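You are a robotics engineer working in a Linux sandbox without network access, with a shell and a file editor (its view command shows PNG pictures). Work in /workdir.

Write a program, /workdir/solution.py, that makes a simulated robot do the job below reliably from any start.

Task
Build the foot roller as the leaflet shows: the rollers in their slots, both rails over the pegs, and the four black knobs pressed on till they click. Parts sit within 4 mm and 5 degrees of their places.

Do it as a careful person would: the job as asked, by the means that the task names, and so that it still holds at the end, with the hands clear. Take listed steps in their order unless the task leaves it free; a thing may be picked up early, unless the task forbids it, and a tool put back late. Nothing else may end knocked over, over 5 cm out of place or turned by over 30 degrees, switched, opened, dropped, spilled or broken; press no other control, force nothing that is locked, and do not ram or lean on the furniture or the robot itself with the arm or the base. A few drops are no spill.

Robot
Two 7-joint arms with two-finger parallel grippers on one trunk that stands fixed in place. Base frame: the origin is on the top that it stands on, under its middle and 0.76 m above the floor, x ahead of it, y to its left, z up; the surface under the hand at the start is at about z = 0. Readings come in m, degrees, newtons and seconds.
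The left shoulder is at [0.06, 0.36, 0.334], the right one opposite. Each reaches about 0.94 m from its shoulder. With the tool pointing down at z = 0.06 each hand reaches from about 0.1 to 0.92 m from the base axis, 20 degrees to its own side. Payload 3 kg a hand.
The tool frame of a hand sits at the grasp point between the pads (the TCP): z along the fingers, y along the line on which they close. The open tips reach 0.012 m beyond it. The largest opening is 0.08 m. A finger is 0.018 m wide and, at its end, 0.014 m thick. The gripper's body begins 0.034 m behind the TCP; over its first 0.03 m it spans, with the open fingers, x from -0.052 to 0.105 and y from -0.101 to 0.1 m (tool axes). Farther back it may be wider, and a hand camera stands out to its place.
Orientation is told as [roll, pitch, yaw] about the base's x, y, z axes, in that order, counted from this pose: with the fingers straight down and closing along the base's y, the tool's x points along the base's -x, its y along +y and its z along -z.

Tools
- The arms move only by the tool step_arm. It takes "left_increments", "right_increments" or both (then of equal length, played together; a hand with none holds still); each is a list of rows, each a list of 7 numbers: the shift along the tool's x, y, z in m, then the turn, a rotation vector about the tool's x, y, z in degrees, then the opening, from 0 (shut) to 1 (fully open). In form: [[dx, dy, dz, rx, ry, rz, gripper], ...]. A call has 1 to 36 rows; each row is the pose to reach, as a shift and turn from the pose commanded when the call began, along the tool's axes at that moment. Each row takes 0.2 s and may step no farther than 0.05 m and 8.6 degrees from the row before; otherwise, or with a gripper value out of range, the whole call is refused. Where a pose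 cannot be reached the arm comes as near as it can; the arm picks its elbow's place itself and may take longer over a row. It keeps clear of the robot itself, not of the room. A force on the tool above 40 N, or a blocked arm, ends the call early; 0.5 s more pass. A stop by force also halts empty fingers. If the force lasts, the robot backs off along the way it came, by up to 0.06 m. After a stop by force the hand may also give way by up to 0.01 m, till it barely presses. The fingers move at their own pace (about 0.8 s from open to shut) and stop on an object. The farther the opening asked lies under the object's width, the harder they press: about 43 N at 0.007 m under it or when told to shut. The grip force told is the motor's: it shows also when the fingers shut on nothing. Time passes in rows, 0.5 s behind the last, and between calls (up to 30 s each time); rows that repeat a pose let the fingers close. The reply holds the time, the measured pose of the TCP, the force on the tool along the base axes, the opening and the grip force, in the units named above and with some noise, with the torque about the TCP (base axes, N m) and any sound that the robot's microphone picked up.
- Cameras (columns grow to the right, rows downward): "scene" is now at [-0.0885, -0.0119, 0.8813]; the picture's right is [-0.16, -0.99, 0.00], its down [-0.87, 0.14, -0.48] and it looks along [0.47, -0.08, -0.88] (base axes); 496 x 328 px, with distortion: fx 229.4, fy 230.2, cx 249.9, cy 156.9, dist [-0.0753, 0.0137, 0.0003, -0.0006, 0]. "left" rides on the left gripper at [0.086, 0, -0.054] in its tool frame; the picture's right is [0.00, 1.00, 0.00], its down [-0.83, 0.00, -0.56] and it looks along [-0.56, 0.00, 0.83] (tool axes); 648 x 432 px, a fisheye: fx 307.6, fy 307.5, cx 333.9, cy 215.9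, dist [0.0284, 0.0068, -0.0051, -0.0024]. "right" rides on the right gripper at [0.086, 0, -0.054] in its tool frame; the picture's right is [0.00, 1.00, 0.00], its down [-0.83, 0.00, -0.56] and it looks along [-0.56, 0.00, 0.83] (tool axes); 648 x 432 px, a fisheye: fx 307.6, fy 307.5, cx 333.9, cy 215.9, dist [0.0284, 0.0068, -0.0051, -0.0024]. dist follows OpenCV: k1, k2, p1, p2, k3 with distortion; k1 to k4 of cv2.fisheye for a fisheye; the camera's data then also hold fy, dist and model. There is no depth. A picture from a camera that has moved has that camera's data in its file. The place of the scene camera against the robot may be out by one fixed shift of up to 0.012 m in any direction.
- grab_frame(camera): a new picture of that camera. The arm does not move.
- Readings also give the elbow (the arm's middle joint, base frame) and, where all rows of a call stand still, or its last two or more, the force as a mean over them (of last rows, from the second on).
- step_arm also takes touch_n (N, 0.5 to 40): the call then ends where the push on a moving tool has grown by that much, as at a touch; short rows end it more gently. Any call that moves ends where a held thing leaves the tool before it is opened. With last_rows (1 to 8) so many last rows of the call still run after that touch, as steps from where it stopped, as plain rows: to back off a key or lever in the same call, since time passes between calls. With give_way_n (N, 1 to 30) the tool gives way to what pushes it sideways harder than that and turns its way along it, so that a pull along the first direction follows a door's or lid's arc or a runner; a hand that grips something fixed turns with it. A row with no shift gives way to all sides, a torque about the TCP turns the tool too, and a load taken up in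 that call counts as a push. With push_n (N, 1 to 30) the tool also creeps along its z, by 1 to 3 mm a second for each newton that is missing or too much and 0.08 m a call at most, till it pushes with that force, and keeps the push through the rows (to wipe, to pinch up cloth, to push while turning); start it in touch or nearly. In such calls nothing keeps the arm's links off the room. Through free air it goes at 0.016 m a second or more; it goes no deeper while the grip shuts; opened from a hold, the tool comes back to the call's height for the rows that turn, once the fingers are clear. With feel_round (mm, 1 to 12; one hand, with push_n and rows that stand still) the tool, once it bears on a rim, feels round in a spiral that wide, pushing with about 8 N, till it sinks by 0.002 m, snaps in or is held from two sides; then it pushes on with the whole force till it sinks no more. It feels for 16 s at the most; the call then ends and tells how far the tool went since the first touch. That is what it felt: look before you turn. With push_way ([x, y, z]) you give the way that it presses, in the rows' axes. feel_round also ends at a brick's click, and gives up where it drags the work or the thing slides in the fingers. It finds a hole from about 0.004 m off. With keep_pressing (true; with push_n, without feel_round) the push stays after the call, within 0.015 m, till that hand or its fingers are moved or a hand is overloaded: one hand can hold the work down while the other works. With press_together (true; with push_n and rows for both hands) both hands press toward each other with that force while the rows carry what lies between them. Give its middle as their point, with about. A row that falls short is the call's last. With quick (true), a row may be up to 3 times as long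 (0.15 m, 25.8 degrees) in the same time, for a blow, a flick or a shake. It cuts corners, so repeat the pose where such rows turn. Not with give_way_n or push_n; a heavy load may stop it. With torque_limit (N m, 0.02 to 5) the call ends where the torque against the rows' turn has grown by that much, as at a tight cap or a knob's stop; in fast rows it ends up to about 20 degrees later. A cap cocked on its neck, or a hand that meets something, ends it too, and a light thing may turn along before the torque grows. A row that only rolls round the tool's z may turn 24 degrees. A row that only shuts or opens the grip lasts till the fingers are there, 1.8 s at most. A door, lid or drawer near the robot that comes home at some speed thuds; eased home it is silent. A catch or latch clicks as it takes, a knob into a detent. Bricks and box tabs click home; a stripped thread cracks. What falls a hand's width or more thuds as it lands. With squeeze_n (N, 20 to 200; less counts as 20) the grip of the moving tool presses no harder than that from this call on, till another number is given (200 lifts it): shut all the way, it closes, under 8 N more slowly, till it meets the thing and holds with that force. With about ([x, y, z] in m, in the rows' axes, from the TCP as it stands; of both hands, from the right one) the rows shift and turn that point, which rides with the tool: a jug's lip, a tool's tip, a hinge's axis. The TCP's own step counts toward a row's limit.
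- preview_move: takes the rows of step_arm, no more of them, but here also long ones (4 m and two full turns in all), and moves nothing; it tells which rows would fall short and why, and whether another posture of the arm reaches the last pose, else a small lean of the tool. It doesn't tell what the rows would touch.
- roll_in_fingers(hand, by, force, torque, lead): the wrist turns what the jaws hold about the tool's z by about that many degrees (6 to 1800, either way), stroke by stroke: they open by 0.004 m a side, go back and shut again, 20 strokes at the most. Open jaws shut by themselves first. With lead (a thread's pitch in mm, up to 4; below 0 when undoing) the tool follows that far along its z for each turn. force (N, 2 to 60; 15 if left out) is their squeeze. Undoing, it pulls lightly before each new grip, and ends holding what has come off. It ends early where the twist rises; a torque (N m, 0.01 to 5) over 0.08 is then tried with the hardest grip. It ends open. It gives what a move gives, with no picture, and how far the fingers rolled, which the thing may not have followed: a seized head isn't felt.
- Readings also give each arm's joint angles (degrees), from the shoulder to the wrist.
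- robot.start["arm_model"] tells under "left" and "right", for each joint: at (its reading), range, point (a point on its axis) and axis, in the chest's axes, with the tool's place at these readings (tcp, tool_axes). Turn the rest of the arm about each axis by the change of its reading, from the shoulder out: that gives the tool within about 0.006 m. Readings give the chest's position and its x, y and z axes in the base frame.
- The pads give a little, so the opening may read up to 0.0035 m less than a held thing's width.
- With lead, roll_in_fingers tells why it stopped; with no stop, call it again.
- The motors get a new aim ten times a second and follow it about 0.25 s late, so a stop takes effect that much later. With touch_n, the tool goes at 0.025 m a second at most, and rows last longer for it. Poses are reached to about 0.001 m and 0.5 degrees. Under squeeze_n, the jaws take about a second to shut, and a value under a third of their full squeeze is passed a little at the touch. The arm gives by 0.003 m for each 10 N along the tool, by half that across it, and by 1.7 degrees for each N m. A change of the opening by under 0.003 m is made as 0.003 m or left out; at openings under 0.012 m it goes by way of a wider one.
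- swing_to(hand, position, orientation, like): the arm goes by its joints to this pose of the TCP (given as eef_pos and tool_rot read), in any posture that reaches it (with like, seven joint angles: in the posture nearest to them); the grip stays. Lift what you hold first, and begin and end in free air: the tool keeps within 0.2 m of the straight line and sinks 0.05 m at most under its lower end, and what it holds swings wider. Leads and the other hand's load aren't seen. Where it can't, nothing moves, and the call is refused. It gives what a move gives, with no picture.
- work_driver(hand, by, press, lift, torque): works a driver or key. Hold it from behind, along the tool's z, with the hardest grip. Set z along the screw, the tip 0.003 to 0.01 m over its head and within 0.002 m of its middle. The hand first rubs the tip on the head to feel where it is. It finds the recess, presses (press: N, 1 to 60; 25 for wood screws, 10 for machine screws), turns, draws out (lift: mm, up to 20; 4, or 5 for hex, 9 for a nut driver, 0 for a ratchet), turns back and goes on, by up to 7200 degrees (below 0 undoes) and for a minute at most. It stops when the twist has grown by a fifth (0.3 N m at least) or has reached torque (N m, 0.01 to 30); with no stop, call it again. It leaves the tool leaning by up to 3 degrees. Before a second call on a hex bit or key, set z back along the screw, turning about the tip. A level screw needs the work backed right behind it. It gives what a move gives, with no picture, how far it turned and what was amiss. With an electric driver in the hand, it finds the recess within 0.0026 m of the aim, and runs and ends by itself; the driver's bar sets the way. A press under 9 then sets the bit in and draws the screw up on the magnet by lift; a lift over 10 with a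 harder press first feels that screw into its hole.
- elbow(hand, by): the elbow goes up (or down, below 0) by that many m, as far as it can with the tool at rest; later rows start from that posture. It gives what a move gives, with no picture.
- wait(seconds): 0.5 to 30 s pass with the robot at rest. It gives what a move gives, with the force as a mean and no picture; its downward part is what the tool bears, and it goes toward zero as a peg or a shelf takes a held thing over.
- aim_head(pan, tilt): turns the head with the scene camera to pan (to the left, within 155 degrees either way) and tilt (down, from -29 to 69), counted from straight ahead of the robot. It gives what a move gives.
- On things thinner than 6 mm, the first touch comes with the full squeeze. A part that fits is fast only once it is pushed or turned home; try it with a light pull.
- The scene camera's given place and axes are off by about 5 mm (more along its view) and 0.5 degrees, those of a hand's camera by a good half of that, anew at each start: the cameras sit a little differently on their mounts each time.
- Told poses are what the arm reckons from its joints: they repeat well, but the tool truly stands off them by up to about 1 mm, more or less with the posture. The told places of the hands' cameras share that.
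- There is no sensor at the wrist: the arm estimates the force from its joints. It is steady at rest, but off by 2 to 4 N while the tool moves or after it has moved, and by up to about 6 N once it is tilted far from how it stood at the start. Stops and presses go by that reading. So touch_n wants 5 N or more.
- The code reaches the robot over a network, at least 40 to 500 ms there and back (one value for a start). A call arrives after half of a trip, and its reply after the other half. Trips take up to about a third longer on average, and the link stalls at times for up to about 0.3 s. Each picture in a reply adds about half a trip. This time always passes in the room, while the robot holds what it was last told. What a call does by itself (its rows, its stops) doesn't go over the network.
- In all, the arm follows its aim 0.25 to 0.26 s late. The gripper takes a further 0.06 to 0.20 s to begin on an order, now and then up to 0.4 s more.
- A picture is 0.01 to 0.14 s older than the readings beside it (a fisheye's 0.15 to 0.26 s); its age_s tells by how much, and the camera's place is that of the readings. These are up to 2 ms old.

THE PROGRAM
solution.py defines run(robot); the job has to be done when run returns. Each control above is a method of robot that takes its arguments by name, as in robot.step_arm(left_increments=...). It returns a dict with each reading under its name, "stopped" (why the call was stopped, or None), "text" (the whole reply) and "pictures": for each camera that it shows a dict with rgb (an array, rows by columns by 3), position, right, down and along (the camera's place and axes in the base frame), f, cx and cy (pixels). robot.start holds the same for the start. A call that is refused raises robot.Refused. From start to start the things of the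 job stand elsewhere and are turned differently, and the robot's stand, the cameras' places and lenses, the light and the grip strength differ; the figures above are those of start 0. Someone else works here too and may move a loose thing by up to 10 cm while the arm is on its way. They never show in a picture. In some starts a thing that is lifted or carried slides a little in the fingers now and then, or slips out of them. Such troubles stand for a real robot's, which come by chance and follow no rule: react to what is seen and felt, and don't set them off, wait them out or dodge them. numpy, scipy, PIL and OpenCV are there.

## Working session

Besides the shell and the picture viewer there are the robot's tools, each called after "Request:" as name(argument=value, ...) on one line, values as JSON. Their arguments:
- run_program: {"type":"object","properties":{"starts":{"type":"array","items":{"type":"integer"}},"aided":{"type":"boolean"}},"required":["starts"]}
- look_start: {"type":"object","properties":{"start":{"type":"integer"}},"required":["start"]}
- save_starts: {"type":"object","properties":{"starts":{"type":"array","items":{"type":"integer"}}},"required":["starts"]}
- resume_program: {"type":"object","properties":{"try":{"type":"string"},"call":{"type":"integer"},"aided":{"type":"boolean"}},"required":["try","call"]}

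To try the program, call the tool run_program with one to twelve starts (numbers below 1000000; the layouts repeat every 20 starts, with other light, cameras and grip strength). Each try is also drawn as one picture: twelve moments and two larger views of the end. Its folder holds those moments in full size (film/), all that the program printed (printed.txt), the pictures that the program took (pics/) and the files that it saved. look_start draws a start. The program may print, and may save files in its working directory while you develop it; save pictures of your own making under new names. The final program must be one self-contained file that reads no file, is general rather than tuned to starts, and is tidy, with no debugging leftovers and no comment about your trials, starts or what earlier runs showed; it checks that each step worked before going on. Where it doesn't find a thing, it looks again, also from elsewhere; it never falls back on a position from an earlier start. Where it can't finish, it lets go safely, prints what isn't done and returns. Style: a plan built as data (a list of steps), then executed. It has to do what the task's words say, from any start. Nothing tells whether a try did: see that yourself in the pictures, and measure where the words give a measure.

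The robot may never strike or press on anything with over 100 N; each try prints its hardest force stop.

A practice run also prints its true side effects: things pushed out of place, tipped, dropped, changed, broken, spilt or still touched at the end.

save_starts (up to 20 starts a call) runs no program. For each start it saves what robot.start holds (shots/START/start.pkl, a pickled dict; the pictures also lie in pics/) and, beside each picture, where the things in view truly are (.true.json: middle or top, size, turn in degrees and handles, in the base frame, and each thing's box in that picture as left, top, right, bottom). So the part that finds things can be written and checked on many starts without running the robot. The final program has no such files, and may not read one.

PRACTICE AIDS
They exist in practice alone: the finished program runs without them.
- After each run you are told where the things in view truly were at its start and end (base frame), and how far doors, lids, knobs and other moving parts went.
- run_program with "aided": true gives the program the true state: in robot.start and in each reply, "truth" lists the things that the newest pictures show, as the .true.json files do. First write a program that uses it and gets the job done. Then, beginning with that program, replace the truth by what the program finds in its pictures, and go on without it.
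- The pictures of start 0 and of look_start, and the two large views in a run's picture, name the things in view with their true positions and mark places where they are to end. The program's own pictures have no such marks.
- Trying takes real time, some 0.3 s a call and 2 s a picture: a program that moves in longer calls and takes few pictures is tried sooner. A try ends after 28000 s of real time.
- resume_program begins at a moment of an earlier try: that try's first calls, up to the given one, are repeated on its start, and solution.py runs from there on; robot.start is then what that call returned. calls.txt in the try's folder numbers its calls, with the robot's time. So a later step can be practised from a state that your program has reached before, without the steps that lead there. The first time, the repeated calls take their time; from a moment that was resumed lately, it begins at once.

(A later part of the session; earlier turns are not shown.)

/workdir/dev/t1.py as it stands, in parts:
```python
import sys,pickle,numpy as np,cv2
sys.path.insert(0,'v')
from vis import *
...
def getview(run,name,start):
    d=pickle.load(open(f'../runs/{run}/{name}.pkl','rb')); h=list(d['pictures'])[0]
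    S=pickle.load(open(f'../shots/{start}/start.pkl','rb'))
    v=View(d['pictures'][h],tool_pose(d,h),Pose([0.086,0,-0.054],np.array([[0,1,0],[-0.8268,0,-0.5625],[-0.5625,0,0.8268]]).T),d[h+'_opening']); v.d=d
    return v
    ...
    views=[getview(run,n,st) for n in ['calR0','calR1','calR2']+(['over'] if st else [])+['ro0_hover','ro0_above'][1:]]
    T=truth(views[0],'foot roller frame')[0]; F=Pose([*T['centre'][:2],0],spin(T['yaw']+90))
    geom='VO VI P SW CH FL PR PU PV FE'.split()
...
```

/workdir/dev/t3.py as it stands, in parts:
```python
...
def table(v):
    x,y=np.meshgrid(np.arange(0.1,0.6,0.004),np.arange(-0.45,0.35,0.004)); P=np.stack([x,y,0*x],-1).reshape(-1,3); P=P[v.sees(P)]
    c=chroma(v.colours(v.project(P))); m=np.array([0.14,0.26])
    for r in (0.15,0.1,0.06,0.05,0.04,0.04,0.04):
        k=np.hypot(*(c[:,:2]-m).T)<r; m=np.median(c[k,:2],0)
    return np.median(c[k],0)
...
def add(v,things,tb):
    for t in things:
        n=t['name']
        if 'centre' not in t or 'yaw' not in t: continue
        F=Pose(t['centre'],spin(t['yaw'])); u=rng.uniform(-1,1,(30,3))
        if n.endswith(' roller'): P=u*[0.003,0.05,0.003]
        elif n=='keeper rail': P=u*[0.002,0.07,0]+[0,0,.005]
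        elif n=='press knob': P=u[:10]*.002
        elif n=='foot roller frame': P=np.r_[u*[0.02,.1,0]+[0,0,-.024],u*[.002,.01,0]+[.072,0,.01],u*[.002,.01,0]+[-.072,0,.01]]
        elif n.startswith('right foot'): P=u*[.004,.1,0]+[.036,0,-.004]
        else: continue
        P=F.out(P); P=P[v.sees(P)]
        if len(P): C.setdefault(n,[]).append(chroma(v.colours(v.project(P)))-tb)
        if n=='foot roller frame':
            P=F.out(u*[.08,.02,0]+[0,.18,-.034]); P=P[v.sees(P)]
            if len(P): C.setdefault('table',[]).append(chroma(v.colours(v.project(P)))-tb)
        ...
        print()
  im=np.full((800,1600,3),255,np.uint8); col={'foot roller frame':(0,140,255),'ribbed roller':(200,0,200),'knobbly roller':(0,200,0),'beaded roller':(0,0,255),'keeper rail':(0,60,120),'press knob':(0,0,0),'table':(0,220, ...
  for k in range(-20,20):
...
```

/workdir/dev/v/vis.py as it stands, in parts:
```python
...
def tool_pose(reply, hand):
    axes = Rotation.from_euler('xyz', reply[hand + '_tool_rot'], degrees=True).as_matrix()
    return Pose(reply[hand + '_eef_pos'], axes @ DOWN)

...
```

View /workdir/pics/m.png

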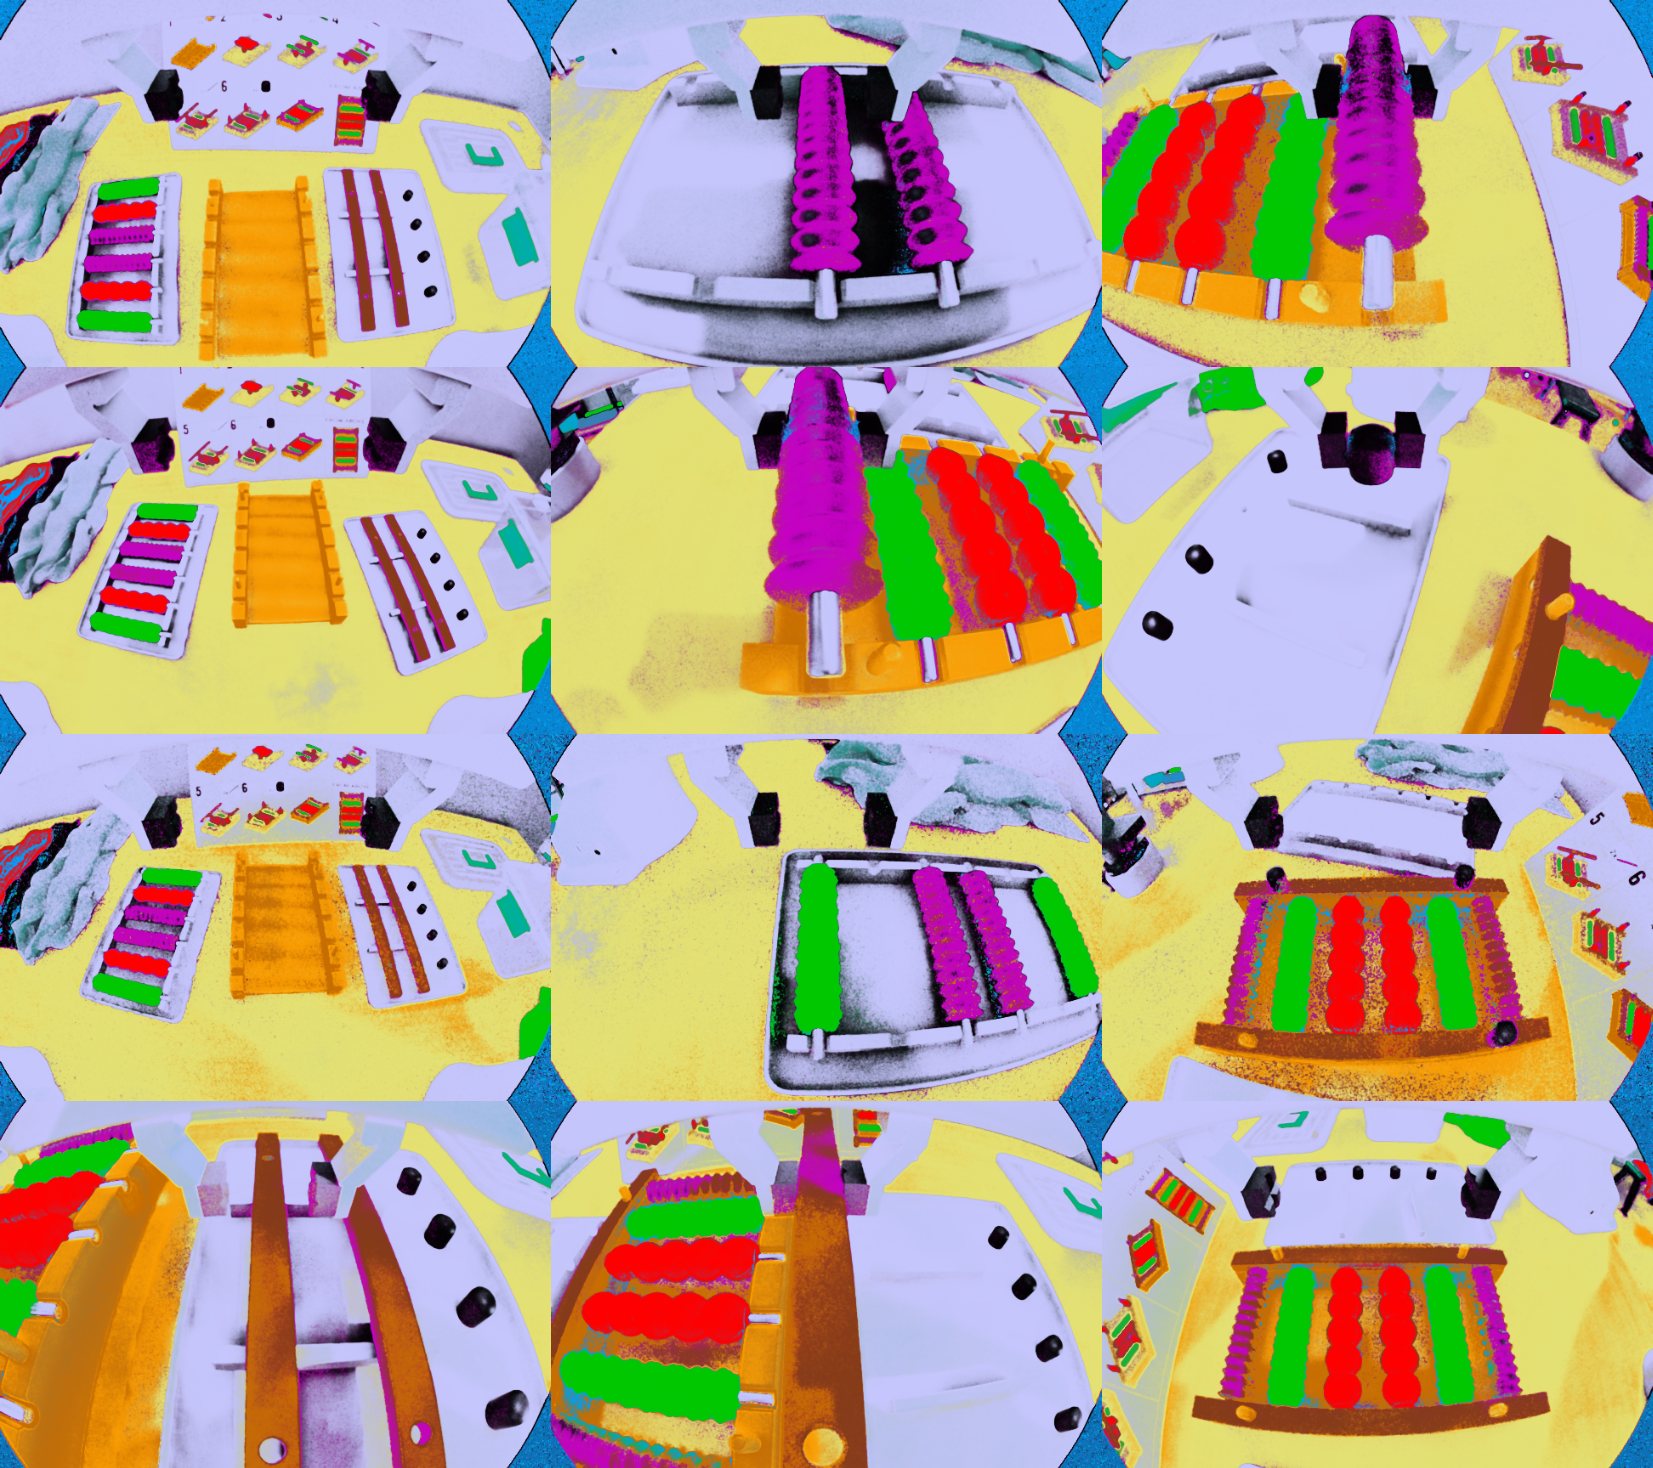

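```bash
cd /workdir/runs; for s in 7 16 11 4; do echo "== $s"; grep -v -e MOVED 006_start$s/printed.txt | awk '/SNAP ra1_side/{f=1} /SNAP ra1_after/{f=0} f' | grep '^left' | sed -e 's/ J \[[^]]*\]//' -e 's/want//' | cut -c5-215 | head -4; done; echo; grep -v MOVED 006_start16/printed.txt | awk '/SNAP ro1_above/{f=1} /SNAP ro2_hover/{f=0} f' | grep '^right' | sed -e 's/ J \[[^]]*\]//' -e 's/want//' | cut -c5-215; grep -h "stop the\|stop [a-zA-Z]" 006_start16/printed.txt | grep -v 'stop None' | sed 's/.*stop//' | cut -c1-150 | sort | uniq -c | sort -rn | head -5; grep -c . 006_start16/calls.txt; tail -1 006_start16/calls.txt
```

```text
== 7
 t 175.8  [ 0.2671 -0.1186  0.0825] got [0.2673, -0.1185, 0.0821] [0.1, -0.3, 1.8] F [0.0, 0.3, -0.5] T [0.03, -0.17, 0.1] op 0.017 32.1 stop None []
 t 178.1  [ 0.2671 -0.1186  0.0515] got [0.2669, -0.119, 0.0564] [-0.3, 0.0, 2.0] F [-1.4, 0.9, 0.8] T [0.05, -0.14, 0.02] op 0.017 32.4 stop stopped in row 8 (left hand): the force on the tool changed by as muc
 t 181.7  None got [0.2669, -0.119, 0.0564] [-0.3, 0.0, 2.0] F [-0.9, 1.6, 11.3] T [0.15, -0.11, -0.01] op 0.017 32.1 stop None []
 t 183.8  [ 0.2669 -0.119   0.0564] got [0.2669, -0.1183, 0.0511] [0.2, -0.1, 2.0] F [0.3, -0.6, 0.9] T [0.09, -0.01, -0.06] op 0.0282 0.1 stop None []
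== 16
 t 186.1  [ 0.3001 -0.194   0.0811] got [0.2999, -0.1945, 0.0806] [-0.3, 0.1, -7.2] F [0.3, -0.8, -1.4] T [0.12, 0.23, 0.06] op 0.0174 24.2 stop None []
 t 188.3  [ 0.3001 -0.194   0.0501] got [0.2996, -0.1939, 0.0565] [-0.3, 0.0, -7.3] F [1.4, 0.0, 0.8] T [0.0, 0.41, 0.09] op 0.0174 24.6 stop stopped in row 8 (left hand): the force on the tool changed by as muc
 t 191.9  None got [0.2997, -0.194, 0.0564] [-0.1, -0.1, -7.2] F [0.2, 1.8, 11.1] T [0.09, 0.44, -0.07] op 0.0174 25.4 stop None []
 t 193.5  [ 0.2997 -0.194   0.0564] got [0.3002, -0.1936, 0.0511] [0.0, 0.0, -6.7] F [-0.2, 1.0, 0.3] T [-0.05, 0.15, 0.27] op 0.0285 0.0 stop None []
== 11
 t 184.9  [ 0.414  -0.1589  0.0822] got [0.4135, -0.1588, 0.0823] [-0.2, -0.1, 0.9] F [0.9, -1.1, 0.9] T [0.15, 0.41, -0.1] op 0.017 43.9 stop None []
 t 187.3  [ 0.414  -0.1589  0.0512] got [0.4145, -0.1598, 0.0566] [-0.2, -0.1, 0.8] F [0.9, -0.3, 1.1] T [0.07, 0.38, -0.11] op 0.017 44.1 stop stopped in row 8 (left hand): the force on the tool changed by as m
 t 190.9  None got [0.4145, -0.1598, 0.0565] [-0.2, -0.2, 0.8] F [-0.2, 1.0, 12.2] T [0.2, 0.46, -0.12] op 0.017 44.1 stop None []
 t 192.9  [ 0.4145 -0.1598  0.0565] got [0.4143, -0.1588, 0.0509] [0.4, 0.2, 1.3] F [3.1, -0.6, -0.7] T [0.29, 0.26, -0.22] op 0.0281 0.1 stop None []
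== 4
 t 191.1  [ 0.4061 -0.1549  0.0827] got [0.406, -0.1551, 0.0824] [-0.2, 0.0, 0.9] F [-0.3, 1.2, 0.3] T [0.04, 0.1, 0.06] op 0.017 37.1 stop None []
 t 193.5  [ 0.4061 -0.1549  0.0517] got [0.4065, -0.1553, 0.0557] [-0.1, 0.0, 0.9] F [-1.0, 1.0, 0.7] T [-0.01, -0.14, 0.05] op 0.017 36.8 stop stopped in row 8 (left hand): the force on the tool changed by as m
 t 197.1  None got [0.4065, -0.1554, 0.0557] [-0.1, -0.1, 0.9] F [-1.9, 2.7, 12.2] T [0.14, -0.12, 0.06] op 0.017 37.6 stop None []
 t 198.8  [ 0.4065 -0.1554  0.0557] got [0.4056, -0.1541, 0.0493] [0.4, 0.0, 0.9] F [0.1, 1.0, 0.6] T [0.19, -0.18, -0.09] op 0.0282 0.4 stop None []

t t 51.1  [ 0.3315 -0.1301  0.0554] got [0.3316, -0.1301, 0.0552] [0.0, -0.2, 84.0] F [-0.5, 1.3, -0.7] T [-0.04, 0.01, -0.04] op 0.0267 25.1 stop None []
t t 52.8  [ 0.3315 -0.1301  0.0394] got [0.3317, -0.1301, 0.0415] [0.0, -0.2, 84.0] F [-0.2, 0.2, 0.1] T [0.16, 0.11, -0.02] op 0.0267 25.0 stop stopped in row 4 (right hand): the force on the tool changed by as
t t 53.9  [ 0.3317 -0.1301  0.0415] got [0.3317, -0.1301, 0.0415] [0.0, 0.3, 84.0] F [1.5, 0.0, -0.4] T [-0.04, 0.2, -0.07] op 0.0329 0.2 stop None []
t t 55.5  [ 0.3307 -0.1303  0.12  ] got [0.3305, -0.1305, 0.1201] [0.0, 0.1, 84.1] F [-1.0, 1.5, -0.2] T [-0.08, -0.06, 0.06] op 0.0329 0.0 stop None []
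t t 57.7  [0.217 0.107 0.12 ] got [0.2168, 0.1071, 0.1209] [-0.2, 0.1, 94.0] F [0.4, 1.4, 0.4] T [0.08, -0.06, -0.03] op 0.0357 0.0 stop None []
      4 ped in row 4 (right hand): the force on the tool changed by as much as was asked; the commanded pose now lies on the row's line, as far along as the t
      2 ped in row 8 (left hand): the force on the tool changed by as much as was asked; the commanded pose now lies on the row's line, as far along as the to
      2 ped in row 6 (right hand): the force on the tool changed by as much as was asked; the commanded pose now lies on the row's line, as far along as the t
      2 ped in row 5 (right hand): the force on the tool changed by as much as was asked; the commanded pose now lies on the row's line, as far along as the t
      1 ); the commanded pose is now the measured one []
199
199 326.2 s step_arm
```

```bash
cd /workdir/dev && cat > v/a_vision.py <<'E'
"""Builds the foot roller: six rollers into their slots, two rails over the pegs, four knobs pressed on.

Parts are found in the hand cameras' pictures, first by colour and then by fitting their outlines.
Lengths are in m and angles in degrees. A part's x runs along it and its z points up when it is fitted.
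"""
from dataclasses import dataclass
from functools import cached_property
from itertools import product

import cv2
import numpy as np
from scipy.spatial.transform import Rotation

MM = 0.001
SIGNS = (-1, 1)

# The frame, with x along it and z = 0 on the table.
HALF_LENGTH, WALL_INSIDE, WALL_OUTSIDE, WALL_TOP = 0.138, 0.063, 0.081, 0.044
SLOT_PITCH, AXLE_HEIGHT = 0.044, 0.038
PEG_X, PEG_Y, PEG_TOP = 0.088, 0.072, 0.067
RAIL_HEIGHT, KNOB_HEIGHT = 0.049, 0.0645

# Materials: mean and spread of (log red/blue, log magenta/green, log brightness) against the table's.
MATERIALS = {
    'table': ((0.01, 0.0, -0.1), (0.04, 0.02, 0.4)),
    'grey': ((-0.175, 0.055, 0.0), (0.05, 0.025, 0.35)),
    'wood': ((0.115, -0.005, -0.05), (0.04, 0.02, 0.35)),
    'shaded wood': ((0.25, -0.02, -0.65), (0.09, 0.03, 0.45)),
    'red wood': ((0.125, 0.09, -0.5), (0.065, 0.03, 0.4)),
    'dark wood': ((0.0, 0.105, -1.15), (0.07, 0.035, 0.4)),
    'black': ((-0.185, 0.065, -1.35), (0.055, 0.04, 0.4)),
    'red': ((0.33, 0.48, -0.55), (0.14, 0.13, 0.5)),
    'green': ((-0.3, -0.68, -0.6), (0.15, 0.2, 0.5)),
}


# ---------------------------------------------------------------- geometry

def turn(x=0.0, y=0.0, z=0.0):
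    """The rotation with this rotation vector."""
    return Rotation.from_rotvec([x, y, z], degrees=True).as_matrix()


def wrap(angle, period=360):
    return (angle + period / 2) % period - period / 2


def unit(vectors):
    return vectors / (np.linalg.norm(vectors, axis=-1, keepdims=True) + 1e-12)


class Pose:
    """A rigid placement: its origin `at` and its `axes` as columns."""

    def __init__(self, at=(0, 0, 0), axes=np.eye(3)):
        self.at, self.axes = np.array(at, float), np.array(axes, float)

    def __matmul__(self, other):
        return Pose(self.out(other.at), self.axes @ other.axes)

    def inverse(self):
        return Pose(-self.at @ self.axes, self.axes.T)

    def out(self, points):
        return np.asarray(points) @ self.axes.T + self.at

    def into(self, points):
        return (np.asarray(points) - self.at) @ self.axes

    def nudged(self, change):
        """Shifted (m) and turned (degrees) along its own axes."""
        return self @ Pose(change[:3], turn(*change[3:]))

    def shifted(self, x=0.0, y=0.0, z=0.0):
        return Pose(self.at + [x, y, z], self.axes)

    def at_height(self, z):
        return self.shifted(z=z - self.at[2])

    def distance(self, other):
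        return np.linalg.norm(self.at - other.at)

    def angle(self, other):
        return np.degrees(Rotation.from_matrix(self.axes.T @ other.axes).magnitude())

    @property
    def heading(self):
        return np.degrees(np.arctan2(-self.axes[0, 1], self.axes[1, 1]))


def level(x, y, z, heading):
    return Pose([x, y, z], turn(z=heading))


def box(centre, half):
    return np.array([np.subtract(centre, half), np.add(centre, half)])


def hidden(points, eye, boxes):
    """Which points have one of the boxes between them and the eye."""
    boxes = np.reshape(boxes, (-1, 2, 3))
    start = points[..., None, :]
    way = eye - start + 1e-12
    a, b = (boxes[:, 0] - start) / way, (boxes[:, 1] - start) / way
    enter, leave = np.minimum(a, b).max(-1), np.maximum(a, b).min(-1)
    return ((enter < leave) & (leave > 0) & (enter < 1)).any(-1)


# ---------------------------------------------------------------- outlines
# An outline is a function of the eye's place that gives rows of (point, tangent, outward direction).

def along(start, end, outward=(0, 0, 1), spacing=3 * MM):
    start, way = np.array(start, float), np.subtract(end, start)
    count = max(1, round(np.linalg.norm(way) / spacing))
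    return [(start + way * (k + 0.5) / count, unit(way), outward) for k in range(count)]


def revolved(profile, axis, centre=(0, 0, 0), spacing=2 * MM):
    """The outline of a turned body with these (place along the axis, radius) points."""
    profile, axis = np.array(profile, float) * MM, np.array(axis, float)
    normals = unit(np.diff(profile, axis=0))[:, ::-1] * [-1, 1]

    def outline(eye):
        eye_along = (eye - centre) @ axis
        front = eye - centre - eye_along * axis
        eye_off, front = np.linalg.norm(front) + 1e-9, unit(front)
        side, rows = np.cross(axis, front), []
        for a, b, (n_along, n_out) in zip(profile, profile[1:], normals):
            cosine = (a[1] + n_along * (a[0] - eye_along) / (n_out + 1e-9)) / eye_off
            for sign in SIGNS if abs(cosine) < 1 else ():
                out = cosine * front + sign * np.sqrt(1 - cosine ** 2) * side
                rows += along(centre + a[0] * axis + a[1] * out, centre + b[0] * axis + b[1] * out, out, spacing)
        for (place, radius), n0, n1 in zip(profile[1:], normals, normals[1:]):
            if n0[0] * n1[1] > n0[1] * n1[0]:
                continue
            for angle in np.linspace(0, 2 * np.pi, int(2 * np.pi * radius / spacing) + 8, endpoint=False):
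                to_eye = [eye_along - place, eye_off * np.cos(angle) - radius]
                if (n0 @ to_eye) * (n1 @ to_eye) < 0:
                    out = np.cos(angle) * front + np.sin(angle) * side
                    rows.append((centre + place * axis + radius * out, np.cross(axis, out),
                                 (n0 + n1) @ [axis, out]))
        return rows
    return outline


def block(half, centre=(0, 0, 0)):
    """The outline of a square block."""
    def outline(eye):
        rows = []
        for k, s, t in product(range(3), SIGNS, SIGNS):
            way, a, b = np.roll(np.eye(3), -k, 0) * [[1], [s], [t]]
            middle = centre + (a + b) * half
            if ((eye - middle) @ a) * ((eye - middle) @ b) < 0:
                rows += along(middle - way * half * 0.95, middle + way * half * 0.95, a + b, 4 * MM)
        return rows
    return outline


def rail_holes(eye):
    rows = []
    for end, angle in product(SIGNS, np.linspace(0, 2 * np.pi, 24, endpoint=False)):
        out = np.array([np.cos(angle), np.sin(angle), 0])
        rows.append(([end * PEG_X, 0, 5 * MM] + HOLE_RADIUS * out, np.cross([0, 0, 1], out), -out))
    return rows


def wall_top(side):
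    """The edges round the top of one wall, between the slots."""
    slots = (np.arange(6) - 2.5) * SLOT_PITCH

    def outline(eye):
        rows = []
        for a, b in zip([-HALF_LENGTH, *(slots + 6 * MM)], [*(slots - 6 * MM), HALF_LENGTH]):
            for y in (WALL_INSIDE, WALL_OUTSIDE):
                rows += along([a + 2 * MM, side * y, WALL_TOP], [b - 2 * MM, side * y, WALL_TOP], spacing=4 * MM)
        for end in SIGNS:
            edges = [(end * HALF_LENGTH, WALL_TOP)]
            for x in slots:
                chamfer_hidden = end * (eye[0] - x) > 0.7 * (eye[2] - WALL_TOP)
                edges.append((x + end * 6 * MM, WALL_TOP) if chamfer_hidden else (x + end * 4.5 * MM, 0.0425))
            for x, z in edges:
                rows += along([x, side * 0.065, z], [x, side * 0.078, z])
        return rows
    return outline


def frame_body(eye):
    """The upright corners of the walls and the ends of the floor."""
    rows = []
    for end in SIGNS:
        rows += along([end * 0.132, -0.06, 0.0105], [end * 0.132, 0.06, 0.0105], spacing=6 * MM)
        for side, (y, facing) in product(SIGNS, ((WALL_INSIDE, -1), (WALL_OUTSIDE, 1))):
            if (end * eye[0] > HALF_LENGTH) != (facing * (side * eye[1] - y) > 0):
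                rows += along([end * HALF_LENGTH, side * y, 0.013], [end * HALF_LENGTH, side * y, 0.04])
    return rows


def finger_pads(opening):
    """The outer and lower edges of the pads, in the tool's axes."""
    def outline(eye):
        rows = []
        for side in SIGNS:
            outer = side * (opening / 2 + 9.3 * MM)
            rows += along([9 * MM, outer, -5 * MM], [9 * MM, outer, 7 * MM], (0, side, 0), MM / 2)
            rows += along([9 * MM, outer - side * MM, 8.4 * MM], [9 * MM, outer - side * 8 * MM, 8.4 * MM],
                          spacing=MM / 3)
        return rows
    return outline


def joined(*outlines):
    return lambda eye: [row for outline in outlines for row in outline(eye)]


@dataclass(frozen=True)
class Shape:
    """What a thing looks like: `pieces` are (outline, material or None); `solids` hide what is behind them."""
    pieces: tuple
    solids: tuple = ()


X_AXIS, Z_AXIS = (1, 0, 0), (0, 0, 1)
HOLE_RADIUS = 4.6 * MM
AXLES = joined(revolved([(-79, 0), (-79, 2.5), (-78, 3.5), (-63, 3.5)], X_AXIS, spacing=MM),
               revolved([(63, 3.5), (78, 3.5), (79, 2.5), (79, 0)], X_AXIS, spacing=MM))
BEADS = joined(*[revolved([(-14.1 * np.cos(a), 14.1 * np.sin(a)) for a in np.radians(np.arange(30, 151, 15))],
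                          X_AXIS, (k * 0.0238, 0, 0), 3 * MM) for k in range(-2, 3)])
ROLLER_CORE = (box((0, 0, 0), (0.059, 8 * MM, 8 * MM)),)
KNOB_PROFILE = [(-10, 0), (-10, 8.5), (-9, 9.5), (5, 9.5), (8, 8.4), (9.7, 6.2), (10.3, 3), (10.3, 0)]
SHAPES = {
    'beaded roller': Shape(((BEADS, 'red'), (AXLES, 'grey')), ROLLER_CORE),
    'knobbly roller': Shape(((revolved([(-61, 0), (-61, 12), (-55, 13.2), (55, 13.2), (61, 12), (61, 0)], X_AXIS),
                              'green'), (AXLES, 'grey')), ROLLER_CORE),
    'ribbed roller': Shape(((revolved([(-61, 0), (-61, 13), (61, 13), (61, 0)], X_AXIS), 'dark wood'),
                            (AXLES, 'grey')), ROLLER_CORE),
    'rail': Shape(((block(np.array([HALF_LENGTH, 9 * MM, 5 * MM])), 'red wood'), (rail_holes, 'red wood'))),
    'knob': Shape(((revolved(KNOB_PROFILE, Z_AXIS, spacing=MM), 'black'),)),
}


# ---------------------------------------------------------------- pictures

def colour_features(rgb):
    red, green, blue = np.moveaxis(np.log(rgb + 4), -1, 0)
    return np.stack([(red - blue) / 2, (red + blue) / 2 - green, np.log(rgb.mean(-1) + 4)], -1)


class View:
    """A hand camera's picture, with the tool's pose, the camera's mount on it and what the fingers hide."""

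    def __init__(self, picture, tool, mount, opening, table_colour=None):
        self.lens, self.tool, self.mount, self.opening = picture, tool, mount, opening
        self.image = cv2.GaussianBlur(picture['rgb'].astype(np.float32), (0, 0), 0.6)
        self.hand = [box((-0.01, 0, -0.11), (0.055, 0.11, 0.079))]
        for side in SIGNS:
            self.hand += [box((0, side * (opening / 2 + 7 * MM), -0.015), (0.01, 8 * MM, 0.025)),
                          box((0, side * (opening / 2 + 0.02), -0.023), (0.012, 0.012, 0.017))]
        self.table_colour = self.measure_table() if table_colour is None else table_colour

    def project(self, points, mount=None):
        q = (self.tool @ (mount or self.mount)).into(points)
        lens = self.lens
        radius = np.hypot(q[..., 0], q[..., 1]) + 1e-12
        angle = np.arctan2(radius, q[..., 2])
        scale = angle * np.polyval([*lens['dist'][3::-1], 1], angle ** 2) / radius
        return q[..., :2] * scale[..., None] * [lens['f'], lens['fy']] + [lens['cx'], lens['cy']]

    def in_picture(self, pixels):
        size = np.array(self.image.shape[1::-1])
        in_circle = np.linalg.norm(pixels - [self.lens['cx'], self.lens['cy']], axis=-1) < 1.05 * self.lens['f']
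        return in_circle & ((pixels > 3) & (pixels < size - 4)).all(-1)

    def sees(self, points, load=()):
        """Which points are in the picture and hidden neither by the hand nor by the boxes of its load."""
        covered = hidden(self.tool.into(points), self.mount.at, [*self.hand, *load])
        return self.in_picture(self.project(points)) & ~covered

    @staticmethod
    def sample(image, pixels):
        pixels = pixels.astype(np.float32)
        return cv2.remap(image, pixels[..., 0], pixels[..., 1], cv2.INTER_LINEAR, borderMode=cv2.BORDER_REPLICATE)

    def measure_table(self):
        """The commonest tan colour on the table top; it sets the white balance and the brightness."""
        points = top_grid(0.0, 5 * MM)
        features = colour_features(self.sample(self.image, self.project(points)))[self.sees(points)]
        middle = np.array([0.19, -0.055, 0.0])
        for radius in (0.1, 0.07, 0.05, 0.035, 0.03, 0.03, 0.03):
            apart = np.linalg.norm((features - middle)[:, :2], axis=1)
            middle = np.median(features[apart <= max(radius, np.percentile(apart, 5))], 0)
        return middle

    @cached_property
    def shares(self):
        """For each material, how likely each pixel shows it."""
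        features = colour_features(cv2.GaussianBlur(self.image, (0, 0), 0.6)) - self.table_colour
        likely = {name: (1 + (((features - mean) / spread) ** 2).sum(-1) / 6) ** -4.5
                  for name, (mean, spread) in MATERIALS.items()}
        total = sum(likely.values()) + 0.003
        return {name: (value / total).astype(np.float32) for name, value in likely.items()}

    def edges(self, pixels, normals, reach, material):
        """How far along its normal each pixel's edge lies, and how clear that edge is (0 to 1)."""
        steps = np.arange(-reach - 3, reach + 3.1, 0.5)
        lines = pixels[:, None] + steps[:, None] * normals[:, None]
        lines = [lines + s * normals[:, None, ::-1] * [1, -1] for s in (-1.5, -0.5, 0.5, 1.5)]
        colours = np.mean([self.sample(self.image, line) for line in lines], 0)
        before, after = colours[:, 3:-7], colours[:, 7:-3]
        contrast = np.linalg.norm(after - before, axis=-1) / ((after + before).mean(-1) + 30)
        worth = np.minimum(contrast, 0.12 + 0.2 * contrast)
        if material:
            share = np.mean([self.sample(self.shares[material], line) for line in lines], 0)
            worth = worth * np.clip(0.1 + 2 * (share[:, :-10] - share[:, 10:]), 0, 1)
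        left, middle, right = contrast[:, :-2], contrast[:, 1:-1], contrast[:, 2:]
        worth = worth[:, 1:-1] * ((middle >= left) & (middle > right))
        offsets = steps[6:-6] + np.clip(0.25 * (right - left) / (2 * middle - left - right + 1e-9), -0.25, 0.25)
        best = np.arange(len(pixels)), np.argmax(worth * np.exp(-0.5 * (offsets / reach) ** 2), 1)
        return offsets[best], np.clip((worth[best] - 0.015) / 0.06, 0, 1)


def top_grid(height, cell):
    """Points over the part of the table that the arms work on."""
    x, y = np.meshgrid(np.arange(0.08, 0.7, cell), np.arange(-0.55, 0.42, cell))
    return np.stack([x, y, np.full_like(x, height)], -1)


# ---------------------------------------------------------------- fitting

def trace(view, shape, pose, mount, load):
    """The visible outline: for each piece its points, their pixels, their outward normals and its material."""
    eye, traced = pose.into((view.tool @ mount).at), []
    for outline, material in shape.pieces:
        points, tangents, outward = np.moveaxis(np.array(outline(eye), float).reshape(-1, 3, 3), 1, 0)
        tangents = tangents * np.sign((np.cross(tangents, points - eye) * outward).sum(-1, keepdims=True) + 1e-15)
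        pixels = view.project(pose.out(points), mount)
        ahead = view.project(pose.out(points + tangents * MM), mount) - pixels
        keep = ~hidden(points, eye, shape.solids) & (np.linalg.norm(ahead, axis=-1) > 0.15)
        keep &= view.in_picture(pixels) if load is None else view.sees(pose.out(points), load)
        traced.append((points[keep], pixels[keep], unit(ahead[keep, ::-1] * [1, -1]), material))
    return traced


def adjust(scene, leeway, reaches):
    """Finds the unknowns for which the outlines of `scene(unknowns)` lie on the edges in the pictures.

    A scene is a list of (view, shape, pose, mount, load); `leeway` is how far each unknown may stray.
    Also gives, for each piece in view, the share of its outline that lies on an edge.
    """
    leeway = np.array(leeway, float)
    x = np.zeros(len(leeway))
    for reach in reaches:
        probes = [scene((x + 0.01 * row) * leeway) for row in np.eye(len(x))]
        found = []
        for k, (view, shape, pose, mount, load) in enumerate(scene(x * leeway)):
            for points, pixels, normals, material in trace(view, shape, pose, mount, load):
                if len(points) >= 6:
                    moved = [view.project(probe[k][2].out(points), probe[k][3]) - pixels for probe in probes]
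                    found.append(((np.array(moved) * normals).sum(-1).T / 0.01,
                                  *view.edges(pixels, normals, reach, material)))
        if not found:
            return x * leeway, [0.0]
        slopes, offsets, clear = (np.concatenate(column) for column in zip(*found))
        step = np.zeros(len(x))
        for scale in (reach, reach / 2, reach / 3, reach / 3):
            weighted = slopes.T * clear / (1 + ((offsets - slopes @ step) / scale) ** 2) / reach
            step = np.linalg.solve(weighted @ slopes + np.eye(len(x)), weighted @ offsets - x)
        x += step
    return x * leeway, [np.mean((clear > 0.2) & (abs(offsets - slopes @ step) < 0.6 * reach))
                        for slopes, offsets, clear in found]


def fit(view, shape, guess, leeway, reaches, load=()):
    """The pose near `guess` that matches the picture, and the matched share of each piece."""
    change, matched = adjust(lambda x: [(view, shape, guess.nudged(x), view.mount, load)], leeway, reaches)
    return guess.nudged(change), matched
E
cat > h.py <<'E'
import sys,pickle,glob,os,time,json
import numpy as np,cv2
np.set_printoptions(precision=2,suppress=True,linewidth=200)
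exec(''.join(open(f).read() for f in sorted(glob.glob('/workdir/dev/v/[a-y]_*.py'))))
M0=Pose([0.086,0,-0.054],Rotation.from_matrix(np.array([[0,1,0],[-0.8268,0,-0.5625],[-0.5625,0,0.8268]]).T).as_matrix())
def tp(d,h): return Pose(d[h+'_eef_pos'],Rotation.from_euler('xyz',d[h+'_tool_rot'],degrees=True).as_matrix()@np.diag([-1.,1,-1]))
def gv(run,name,mount=None,tc=None):
    d=pickle.load(open(f'/workdir/runs/{run}/{name}.pkl','rb')); h=list(d['pictures'])[0]
    v=View(d['pictures'][h],tp(d,h),mount or M0,d[h+'_opening'],tc); v.d=d; v.h=h; return v
def truth(v,name):
    T=v.d['truth']; T=T['things'] if isinstance(T,dict) else T
    name={'rail':'keeper rail','knob':'press knob','frame':'foot roller frame'}.get(name,name)
    return [level(*t['centre'][:2],0 if 'frame' in name else t['centre'][2],wrap(t['yaw']+90,180)) for t in T if t['name']==name]
def overlay(v,items,s=2,crop=None):
    im=cv2.resize(np.clip(v.lens['rgb']*1.4,0,255).astype(np.uint8),None,fx=s,fy=s,interpolation=cv2.INTER_CUBIC); allp=[]
    for shape,pose,load in items:
        for P,px,n,mat in trace(v,shape,pose,v.mount,load):
            if not len(P): continue
            off,w=v.edges(px,n,3,mat); allp.append(px)
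            for p,nn,o,ww in zip(px,n,off,w):
                a=tuple(int(round(x*16)) for x in (p+0.5)*s-0.5); b=tuple(int(round(x*16)) for x in (p+nn*o+0.5)*s-0.5)
                if ww>0.2: cv2.line(im,a,b,(255,255,0),1,cv2.LINE_AA,4)
                cv2.circle(im,a,14,(0,255,255) if ww>0.2 else (255,0,255),-1,cv2.LINE_AA,4)
    im=im[::-1,::-1]
    if crop: x,y,w,h=[int(c*s) for c in crop]; im=im[y:y+h,x:x+w]
    return np.ascontiguousarray(im)
def sheet(ims,cols,f='/workdir/pics/m.png'):
    ims=list(ims)
    while len(ims)%cols: ims.append(ims[0]*0)
    cv2.imwrite(f,np.vstack([np.hstack(ims[i:i+cols]) for i in range(0,len(ims),cols)])[...,::-1])
E
mv v/vis.py vis.py; sed -i "s/sys.path.insert(0,'v')//" t1.py
cat > t5.py <<'E'
from h import *
PEGS=joined(*[revolved([(45,4),(63,4),(67,2.5),(67,0)],Z_AXIS,(a*PEG_X,b*PEG_Y,0)) for a in SIGNS for b in SIGNS])
WALLS=[box((0,s*PEG_Y,.02),(.137,.008,.0215)) for s in SIGNS]
def FR(rollers=False): return Shape(((wall_top(-1),None),(wall_top(1),None),(frame_body,None),(PEGS,None)),WALLS+([box((0,0,.038),(.122,.06,.012))] if rollers else []))
def calib(views,F,rollers=False):
    m=views[0].mount; S=FR(rollers)
    def scene(x):
        mm=m.nudged(x[6:]); return [(v,S,F.nudged(x[:6]),mm,()) for v in views]+[(v,Shape(((finger_pads(v.opening),None),)),v.tool,mm,None) for v in views]
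    x,q=adjust(scene,[.01,.01,.001,.3,.3,2,.005,.005,.005,.5,.5,.5],(12,8,5,3,2,2))
    return F.nudged(x[:6]),m.nudged(x[6:]),x,q
if __name__=='__main__':
  CAL={}
  for run in sorted(os.listdir('../runs')):
    if run[:3] not in ('004','006','007'): continue
    for h in ('right','left'):
        if run[:3]=='007': names=[h+'_'+n for n in ('over','cal0','cal1','cal2')]
        else: names=(['over'] if h=='right' and run[:3]=='006' else [])+[f'cal{h[0].upper()}{k}' for k in range(3)]
        views=[gv(run,n) for n in names]; F=truth(views[-1],'frame')[0]; t=time.time()
        F2,m,x,q=calib(views,F,run[:3]!='007' and h=='left'); CAL[run,h]=(m.at,m.axes,views[0].table_colour)
        print(run,h[0],'F',x[:3]*1000,x[3:6],'m',m.at*1000,x[9:],'q %.2f %.2f'%(np.mean(q),min(q)),np.array(q[-len(views):]),'%.1fs'%(time.time()-t))
  pickle.dump(CAL,open('cal.pkl','wb'))
E
OMP_NUM_THREADS=1 python3 t5.py
```

```text
004_start0 r F [-0.08  0.5   0.59] [ 0.02  0.01 -0.43] m [ 84.02  -2.97 -56.02] [ 0.02  0.14 -0.07] q 0.92 0.70 [1. 1. 1.] 0.2s
004_start0 l F [ 0.27 -0.78  0.61] [-0.13  0.01 -0.05] m [ 83.47  -4.17 -53.66] [-0.13  0.17 -0.25] q 0.90 0.78 [1. 1. 1.] 0.2s
006_start11 r F [-0.22 -0.42  0.35] [-0.02 -0.01  0.21] m [ 86.22   0.84 -51.33] [-0.04  0.24  0.27] q 0.93 0.83 [1. 1. 1. 1.] 0.3s
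006_start11 l F [0.89 0.4  0.84] [-0.06 -0.13  0.76] m [ 84.95  -1.5  -51.04] [-0.17  0.4  -0.24] q 0.86 0.73 [0.96 0.91 0.91] 0.2s
006_start16 r F [ 0.57 -0.22  0.63] [ 0.18 -0.01  0.15] m [ 88.79  -0.62 -57.52] [-0.23  0.21 -0.05] q 0.92 0.80 [0.97 1.   1.   1.  ] 0.3s
006_start16 l F [ 0.09 -0.26  0.45] [ 0.02 -0.05  0.3 ] m [ 89.71  -0.01 -53.99] [-0.34  0.42 -0.08] q 0.93 0.82 [1. 1. 1.] 0.2s
006_start4 r F [0.65 0.08 0.9 ] [ 0.07 -0.09 -0.13] m [ 88.23   1.68 -58.2 ] [-0.01  0.18  0.01] q 0.89 0.71 [1. 1. 1. 1.] 0.3s
006_start4 l F [-0.49  0.08 -0.15] [-0.01  0.02 -0.15] m [ 87.11   1.01 -58.15] [-0.25  0.02  0.12] q 0.90 0.77 [1. 1. 1.] 0.2s
006_start7 r F [-0.17  0.42 -3.63] [ 0.08 -0.04 -0.16] m [ 87.41   2.85 -55.98] [-0.41  0.1   0.42] q 0.81 0.48 [0.54 0.59 0.48 0.61] 0.3s
006_start7 l F [-0.06 -0.05  0.53] [ 0.05 -0.01  0.27] m [ 83.01   0.23 -51.48] [ 0.05  0.25 -0.13] q 0.92 0.76 [1. 1. 1.] 0.2s
007_start0 r F [-0.22  0.51  0.65] [ 0.01  0.04 -0.35] m [ 84.09  -3.21 -55.99] [-0.02  0.25 -0.11] q 0.91 0.65 [1. 1. 1. 1.] 0.3s
007_start0 l F [-0.46  0.31  0.44] [-0.09 -0.   -0.32] m [ 83.4   -3.97 -53.69] [-0.06  0.11 -0.19] q 0.89 0.62 [1.   0.96 1.   1.  ] 0.3s
007_start101 r F [ 0.16 -0.4   0.1 ] [-0.05  0.01 -0.03] m [ 86.76  -0.72 -58.08] [-0.12  0.04 -0.29] q 0.91 0.64 [1. 1. 1. 1.] 0.3s
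007_start101 l F [-0.1  -0.26  0.65] [-0.01  0.05 -0.32] m [ 89.77   1.37 -54.13] [ 0.05 -0.2  -0.03] q 0.92 0.71 [1. 1. 1. 1.] 0.3s
007_start102 r F [0.27 0.75 0.48] [ 0.    0.09 -0.29] m [ 86.76  -0.66 -53.32] [-0.02  0.01  0.12] q 0.88 0.54 [1. 1. 1. 1.] 0.3s
007_start102 l F [-0.6  -0.69  0.77] [-0.11 -0.03  0.08] m [ 84.45   0.69 -56.22] [-0.22  0.2   0.02] q 0.93 0.81 [1. 1. 1. 1.] 0.3s
007_start103 r F [-0.34  0.05  0.53] [-0.05  0.09  0.33] m [ 86.53  -1.56 -53.06] [0.02 0.05 0.08] q 0.92 0.77 [1. 1. 1. 1.] 0.3s
007_start103 l F [ 0.35 -0.03  1.01] [-0.15 -0.12  0.32] m [ 86.09  -2.71 -56.69] [-0.6   0.46 -0.04] q 0.93 0.77 [1.   1.   0.94 1.  ] 0.3s
007_start105 r F [-0.44 -0.16  0.67] [-0.    0.03  0.15] m [ 84.28   1.25 -51.55] [-0.15  0.3   0.01] q 0.93 0.80 [1. 1. 1. 1.] 0.3s
007_start105 l F [ 0.41 -1.48  0.71] [-0.13 -0.03  0.05] m [ 82.95   0.76 -55.88] [-0.01  0.39  0.08] q 0.93 0.80 [1.   1.   1.   0.97] 0.3s
007_start106 r F [-0.09  0.89  1.13] [ 0.09  0.02 -0.33] m [ 85.81   4.34 -52.93] [-0.24 -0.19  0.09] q 0.89 0.73 [1.   1.   0.94 0.94] 0.3s
007_start106 l F [-0.28 -0.24  0.84] [ 0.02 -0.09 -0.42] m [ 89.21   0.59 -59.21] [ 0.14 -0.19 -0.04] q 0.90 0.68 [1. 1. 1. 1.] 0.3s
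```

```bash
cd /workdir/dev && sed -i 's/8.4 \* MM\], \[9 \* MM, outer - side \* 8 \* MM, 8.4 \* MM/8.9 * MM], [9 * MM, outer - side * 8 * MM, 8.9 * MM/' v/a_vision.py && python3 - <<'E'
s=open('t5.py').read()
s=s.replace("""    def scene(x):
        mm=m.nudged(x[6:]); return [(v,S,F.nudged(x[:6]),mm,()) for v in views]+[(v,Shape(((finger_pads(v.opening),None),)),v.tool,mm,None) for v in views]
    x,q=adjust(scene,[.01,.01,.001,.3,.3,2,.005,.005,.005,.5,.5,.5],(12,8,5,3,2,2))
    return F.nudged(x[:6]),m.nudged(x[6:]),x,q""","""    for pads,reaches in (([],(14,10,6,4)),(views,(6,4,3,2,2))):
        def scene(x):
            mm=m.nudged(x[6:]); return [(v,S,F.nudged(x[:6]),mm,()) for v in views]+[(v,Shape(((finger_pads(v.opening),None),)),v.tool,mm,None) for v in pads]
        x,q=adjust(scene,[.01,.01,.0005,.2,.2,2,.005,.005,.005,.4,.4,.4],reaches); F,m=F.nudged(x[:6]),m.nudged(x[6:])
    return F,m,np.r_[0,0,F.at[2],x[3:]],q""")
open('t5.py','w').write(s)
E
OMP_NUM_THREADS=1 python3 t5.py | grep -e t7 -e t4
cat > t6.py <<'E'
from h import *
CAL=pickle.load(open('cal.pkl','rb'))
def cv(run,name):
    v=gv(run,name); at,ax,tc=CAL[run,v.h]; v.mount=Pose(at,ax); v.table_colour=tc; return v
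RO=['beaded roller']*2+['knobbly roller']*2+['ribbed roller']*2
def near(v,kind): return min(truth(v,kind),key=lambda p:p.distance(v.tool))
def rel(a,b):
    d=a.inverse()@b; return np.r_[d.at*1000,Rotation.from_matrix(d.axes).as_rotvec(degrees=True)]
if __name__=='__main__':
  ims=[]
  for run in ['006_start16','006_start4','006_start7','006_start11']:
    for name,kind in [(f'ro{k}_{w}',RO[k]) for k in (0,2,4) for w in ('pre','above')]+[('ra0_pre','rail'),('ra0_side','rail'),('kn2_pre','knob'),('kn2_side','knob')]:
        if not os.path.exists(f'../runs/{run}/{name}.pkl'): continue
        v=cv(run,name); T=near(v,kind); t=time.time()
        P,q=fit(v,SHAPES[kind],T,[.005,.005,.002,.01,2 if kind!='knob' else .01,3 if kind!='knob' else .01],(12,8,5,4,3))
        print(run[4:],name,rel(T,P),np.array(q),'%.2f'%(time.time()-t))
        if run=='006_start16' and name not in('ro0_pre','ro2_pre'): ims.append(overlay(v,[(SHAPES[kind],P,())],2,(224,0,180,432)))
  sheet(ims,4)
E
OMP_NUM_THREADS=1 python3 t6.py
```

```text
006_start4 r F [0.   0.   0.37] [ 0.03  0.03 -0.15] m [ 88.21   1.67 -57.7 ] [-0.1   0.12  0.24] q 0.89 0.71 [1. 1. 1. 1.] 0.4s
006_start4 l F [ 0.    0.   -0.57] [-0.03  0.06 -0.12] m [ 87.13   1.01 -57.65] [-0.07 -0.04  0.08] q 0.90 0.78 [1. 1. 1.] 0.3s
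006_start7 r F [ 0.    0.   -0.04] [0.06 0.02 0.19] m [ 87.55   2.01 -59.63] [-0.13  0.18 -0.14] q 0.89 0.75 [1.   1.   1.   0.93] 0.4s
006_start7 l F [0.   0.   0.03] [0.02 0.03 0.24] m [ 83.     0.24 -50.98] [-0.03  0.04 -0.26] q 0.92 0.75 [1. 1. 1.] 0.3s
start16 ro0_pre [ 0.44  1.02  0.59  0.   -0.08  0.44] [0.73 0.6 ] 0.17
start16 ro0_above [ 0.45 -0.34  0.54 -0.   -1.16 -1.19] [0.64 0.59] 0.16
start16 ro2_pre [ 0.53  0.11  0.33  0.   -0.98 -0.05] [0.61 0.57] 0.13
start16 ro2_above [ 0.57 -0.93  0.01 -0.   -1.85 -1.41] [0.52 0.71] 0.13
start16 ro4_pre [ 0.48  0.82  2.2  -0.    1.78  0.55] [0.77 0.43] 0.13
start16 ro4_above [ 0.11 -0.07  2.51  0.    1.6  -0.99] [0.55 0.86] 0.14
start16 ra0_pre [-0.15  0.24 -0.03  0.    0.03  0.09] [1. 1.] 0.13
start16 ra0_side [-0.42  0.65  0.09  0.    1.07  0.41] [0.95 0.88] 0.12
start16 kn2_pre [-0.23 -2.23 -2.23  0.   -0.    0.  ] [1.] 0.12
start16 kn2_side [ 0.31  0.25 -1.18 -0.   -0.    0.  ] [1.] 0.12
start4 ro0_pre [-0.32 -0.77  0.31 -0.   -0.15 -0.35] [0.7  0.61] 0.16
start4 ro0_above [-0.4   0.49  0.3   0.    1.61 -1.29] [0.66 0.68] 0.17
start4 ro2_pre [ 0.25  0.3  -0.25  0.    1.04 -0.32] [0.62 0.74] 0.14
start4 ro2_above [-1.73  1.41 -1.77  0.    2.92 -1.11] [0.47 0.81] 0.12
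start4 ro4_pre [ 0.58 -0.23  2.83 -0.   -1.66 -0.34] [0.72 0.52] 0.13
start4 ro4_above [-1.56  1.08 -1.24  0.    2.83 -1.19] [0.19 0.86] 0.13
start4 ra0_pre [-0.31  0.22 -0.24 -0.   -0.38  0.48] [0.91 0.67] 0.12
start4 ra0_side [-0.84  0.6  -0.68  0.    0.23 -0.05] [0.95 0.88] 0.12
start4 kn2_pre [ 0.03 -2.14 -2.63  0.   -0.    0.  ] [1.] 0.12
start4 kn2_side [ 0.23 -0.83 -0.4  -0.   -0.    0.  ] [0.86] 0.13
start7 ro0_pre [-0.57 -0.01  0.58 -0.   -0.07  0.39] [0.68 0.9 ] 0.16
start7 ro0_above [ 0.44 -0.27  0.05  0.    0.78 -1.5 ] [0.62 0.57] 0.16
start7 ro2_pre [-0.38 -0.08 -1.41 -0.   -0.18  0.18] [0.62 0.86] 0.14
start7 ro2_above [-1.57 -0.32 -1.13 -0.    1.39  0.99] [0.53 0.71] 0.14
start7 ro4_pre [-0.39 -0.11  3.81  0.   -0.03  0.61] [0.76 0.84] 0.14
start7 ro4_above [ 1.09 -0.06  3.79  0.   -1.42  0.8 ] [0.63 1.  ] 0.14
start7 ra0_pre [ 0.35  0.04 -0.    0.    0.39  0.02] [1. 1.] 0.13
start7 ra0_side [-0.38 -0.22  0.62 -0.    0.21  0.22] [0.97 0.91] 0.13
start7 kn2_pre [ 0.25 -1.9  -2.68 -0.    0.    0.  ] [0.99] 0.13
start7 kn2_side [-1.06  0.5  -0.43  0.    0.    0.  ] [0.88] 0.12
start11 ro0_pre [-0.12 -0.21  0.23 -0.   -0.53  0.63] [0.72 0.65] 0.18
start11 ro0_above [-1.04  0.5  -1.07  0.   -0.44  0.01] [0.6  0.57] 0.17
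start11 ro2_pre [ 0.56  0.58 -1.14 -0.    0.34  0.59] [0.63 0.41] 0.14
start11 ro2_above [-1.48  0.25 -2.05  0.    1.84 -0.1 ] [0.49 0.52] 0.15
start11 ro4_pre [-1.01  0.39  2.53 -0.    1.39  0.39] [0.78 0.46] 0.15
start11 ro4_above [ 0.23  0.06  2.83 -0.   -0.76  0.13] [0.6  0.59] 0.14
start11 ra0_pre [ 0.06  0.06  0.05 -0.   -0.48  0.3 ] [1.   0.96] 0.12
start11 ra0_side [ 0.26 -0.54  0.31 -0.    0.14  0.75] [0.97 0.87] 0.13
```

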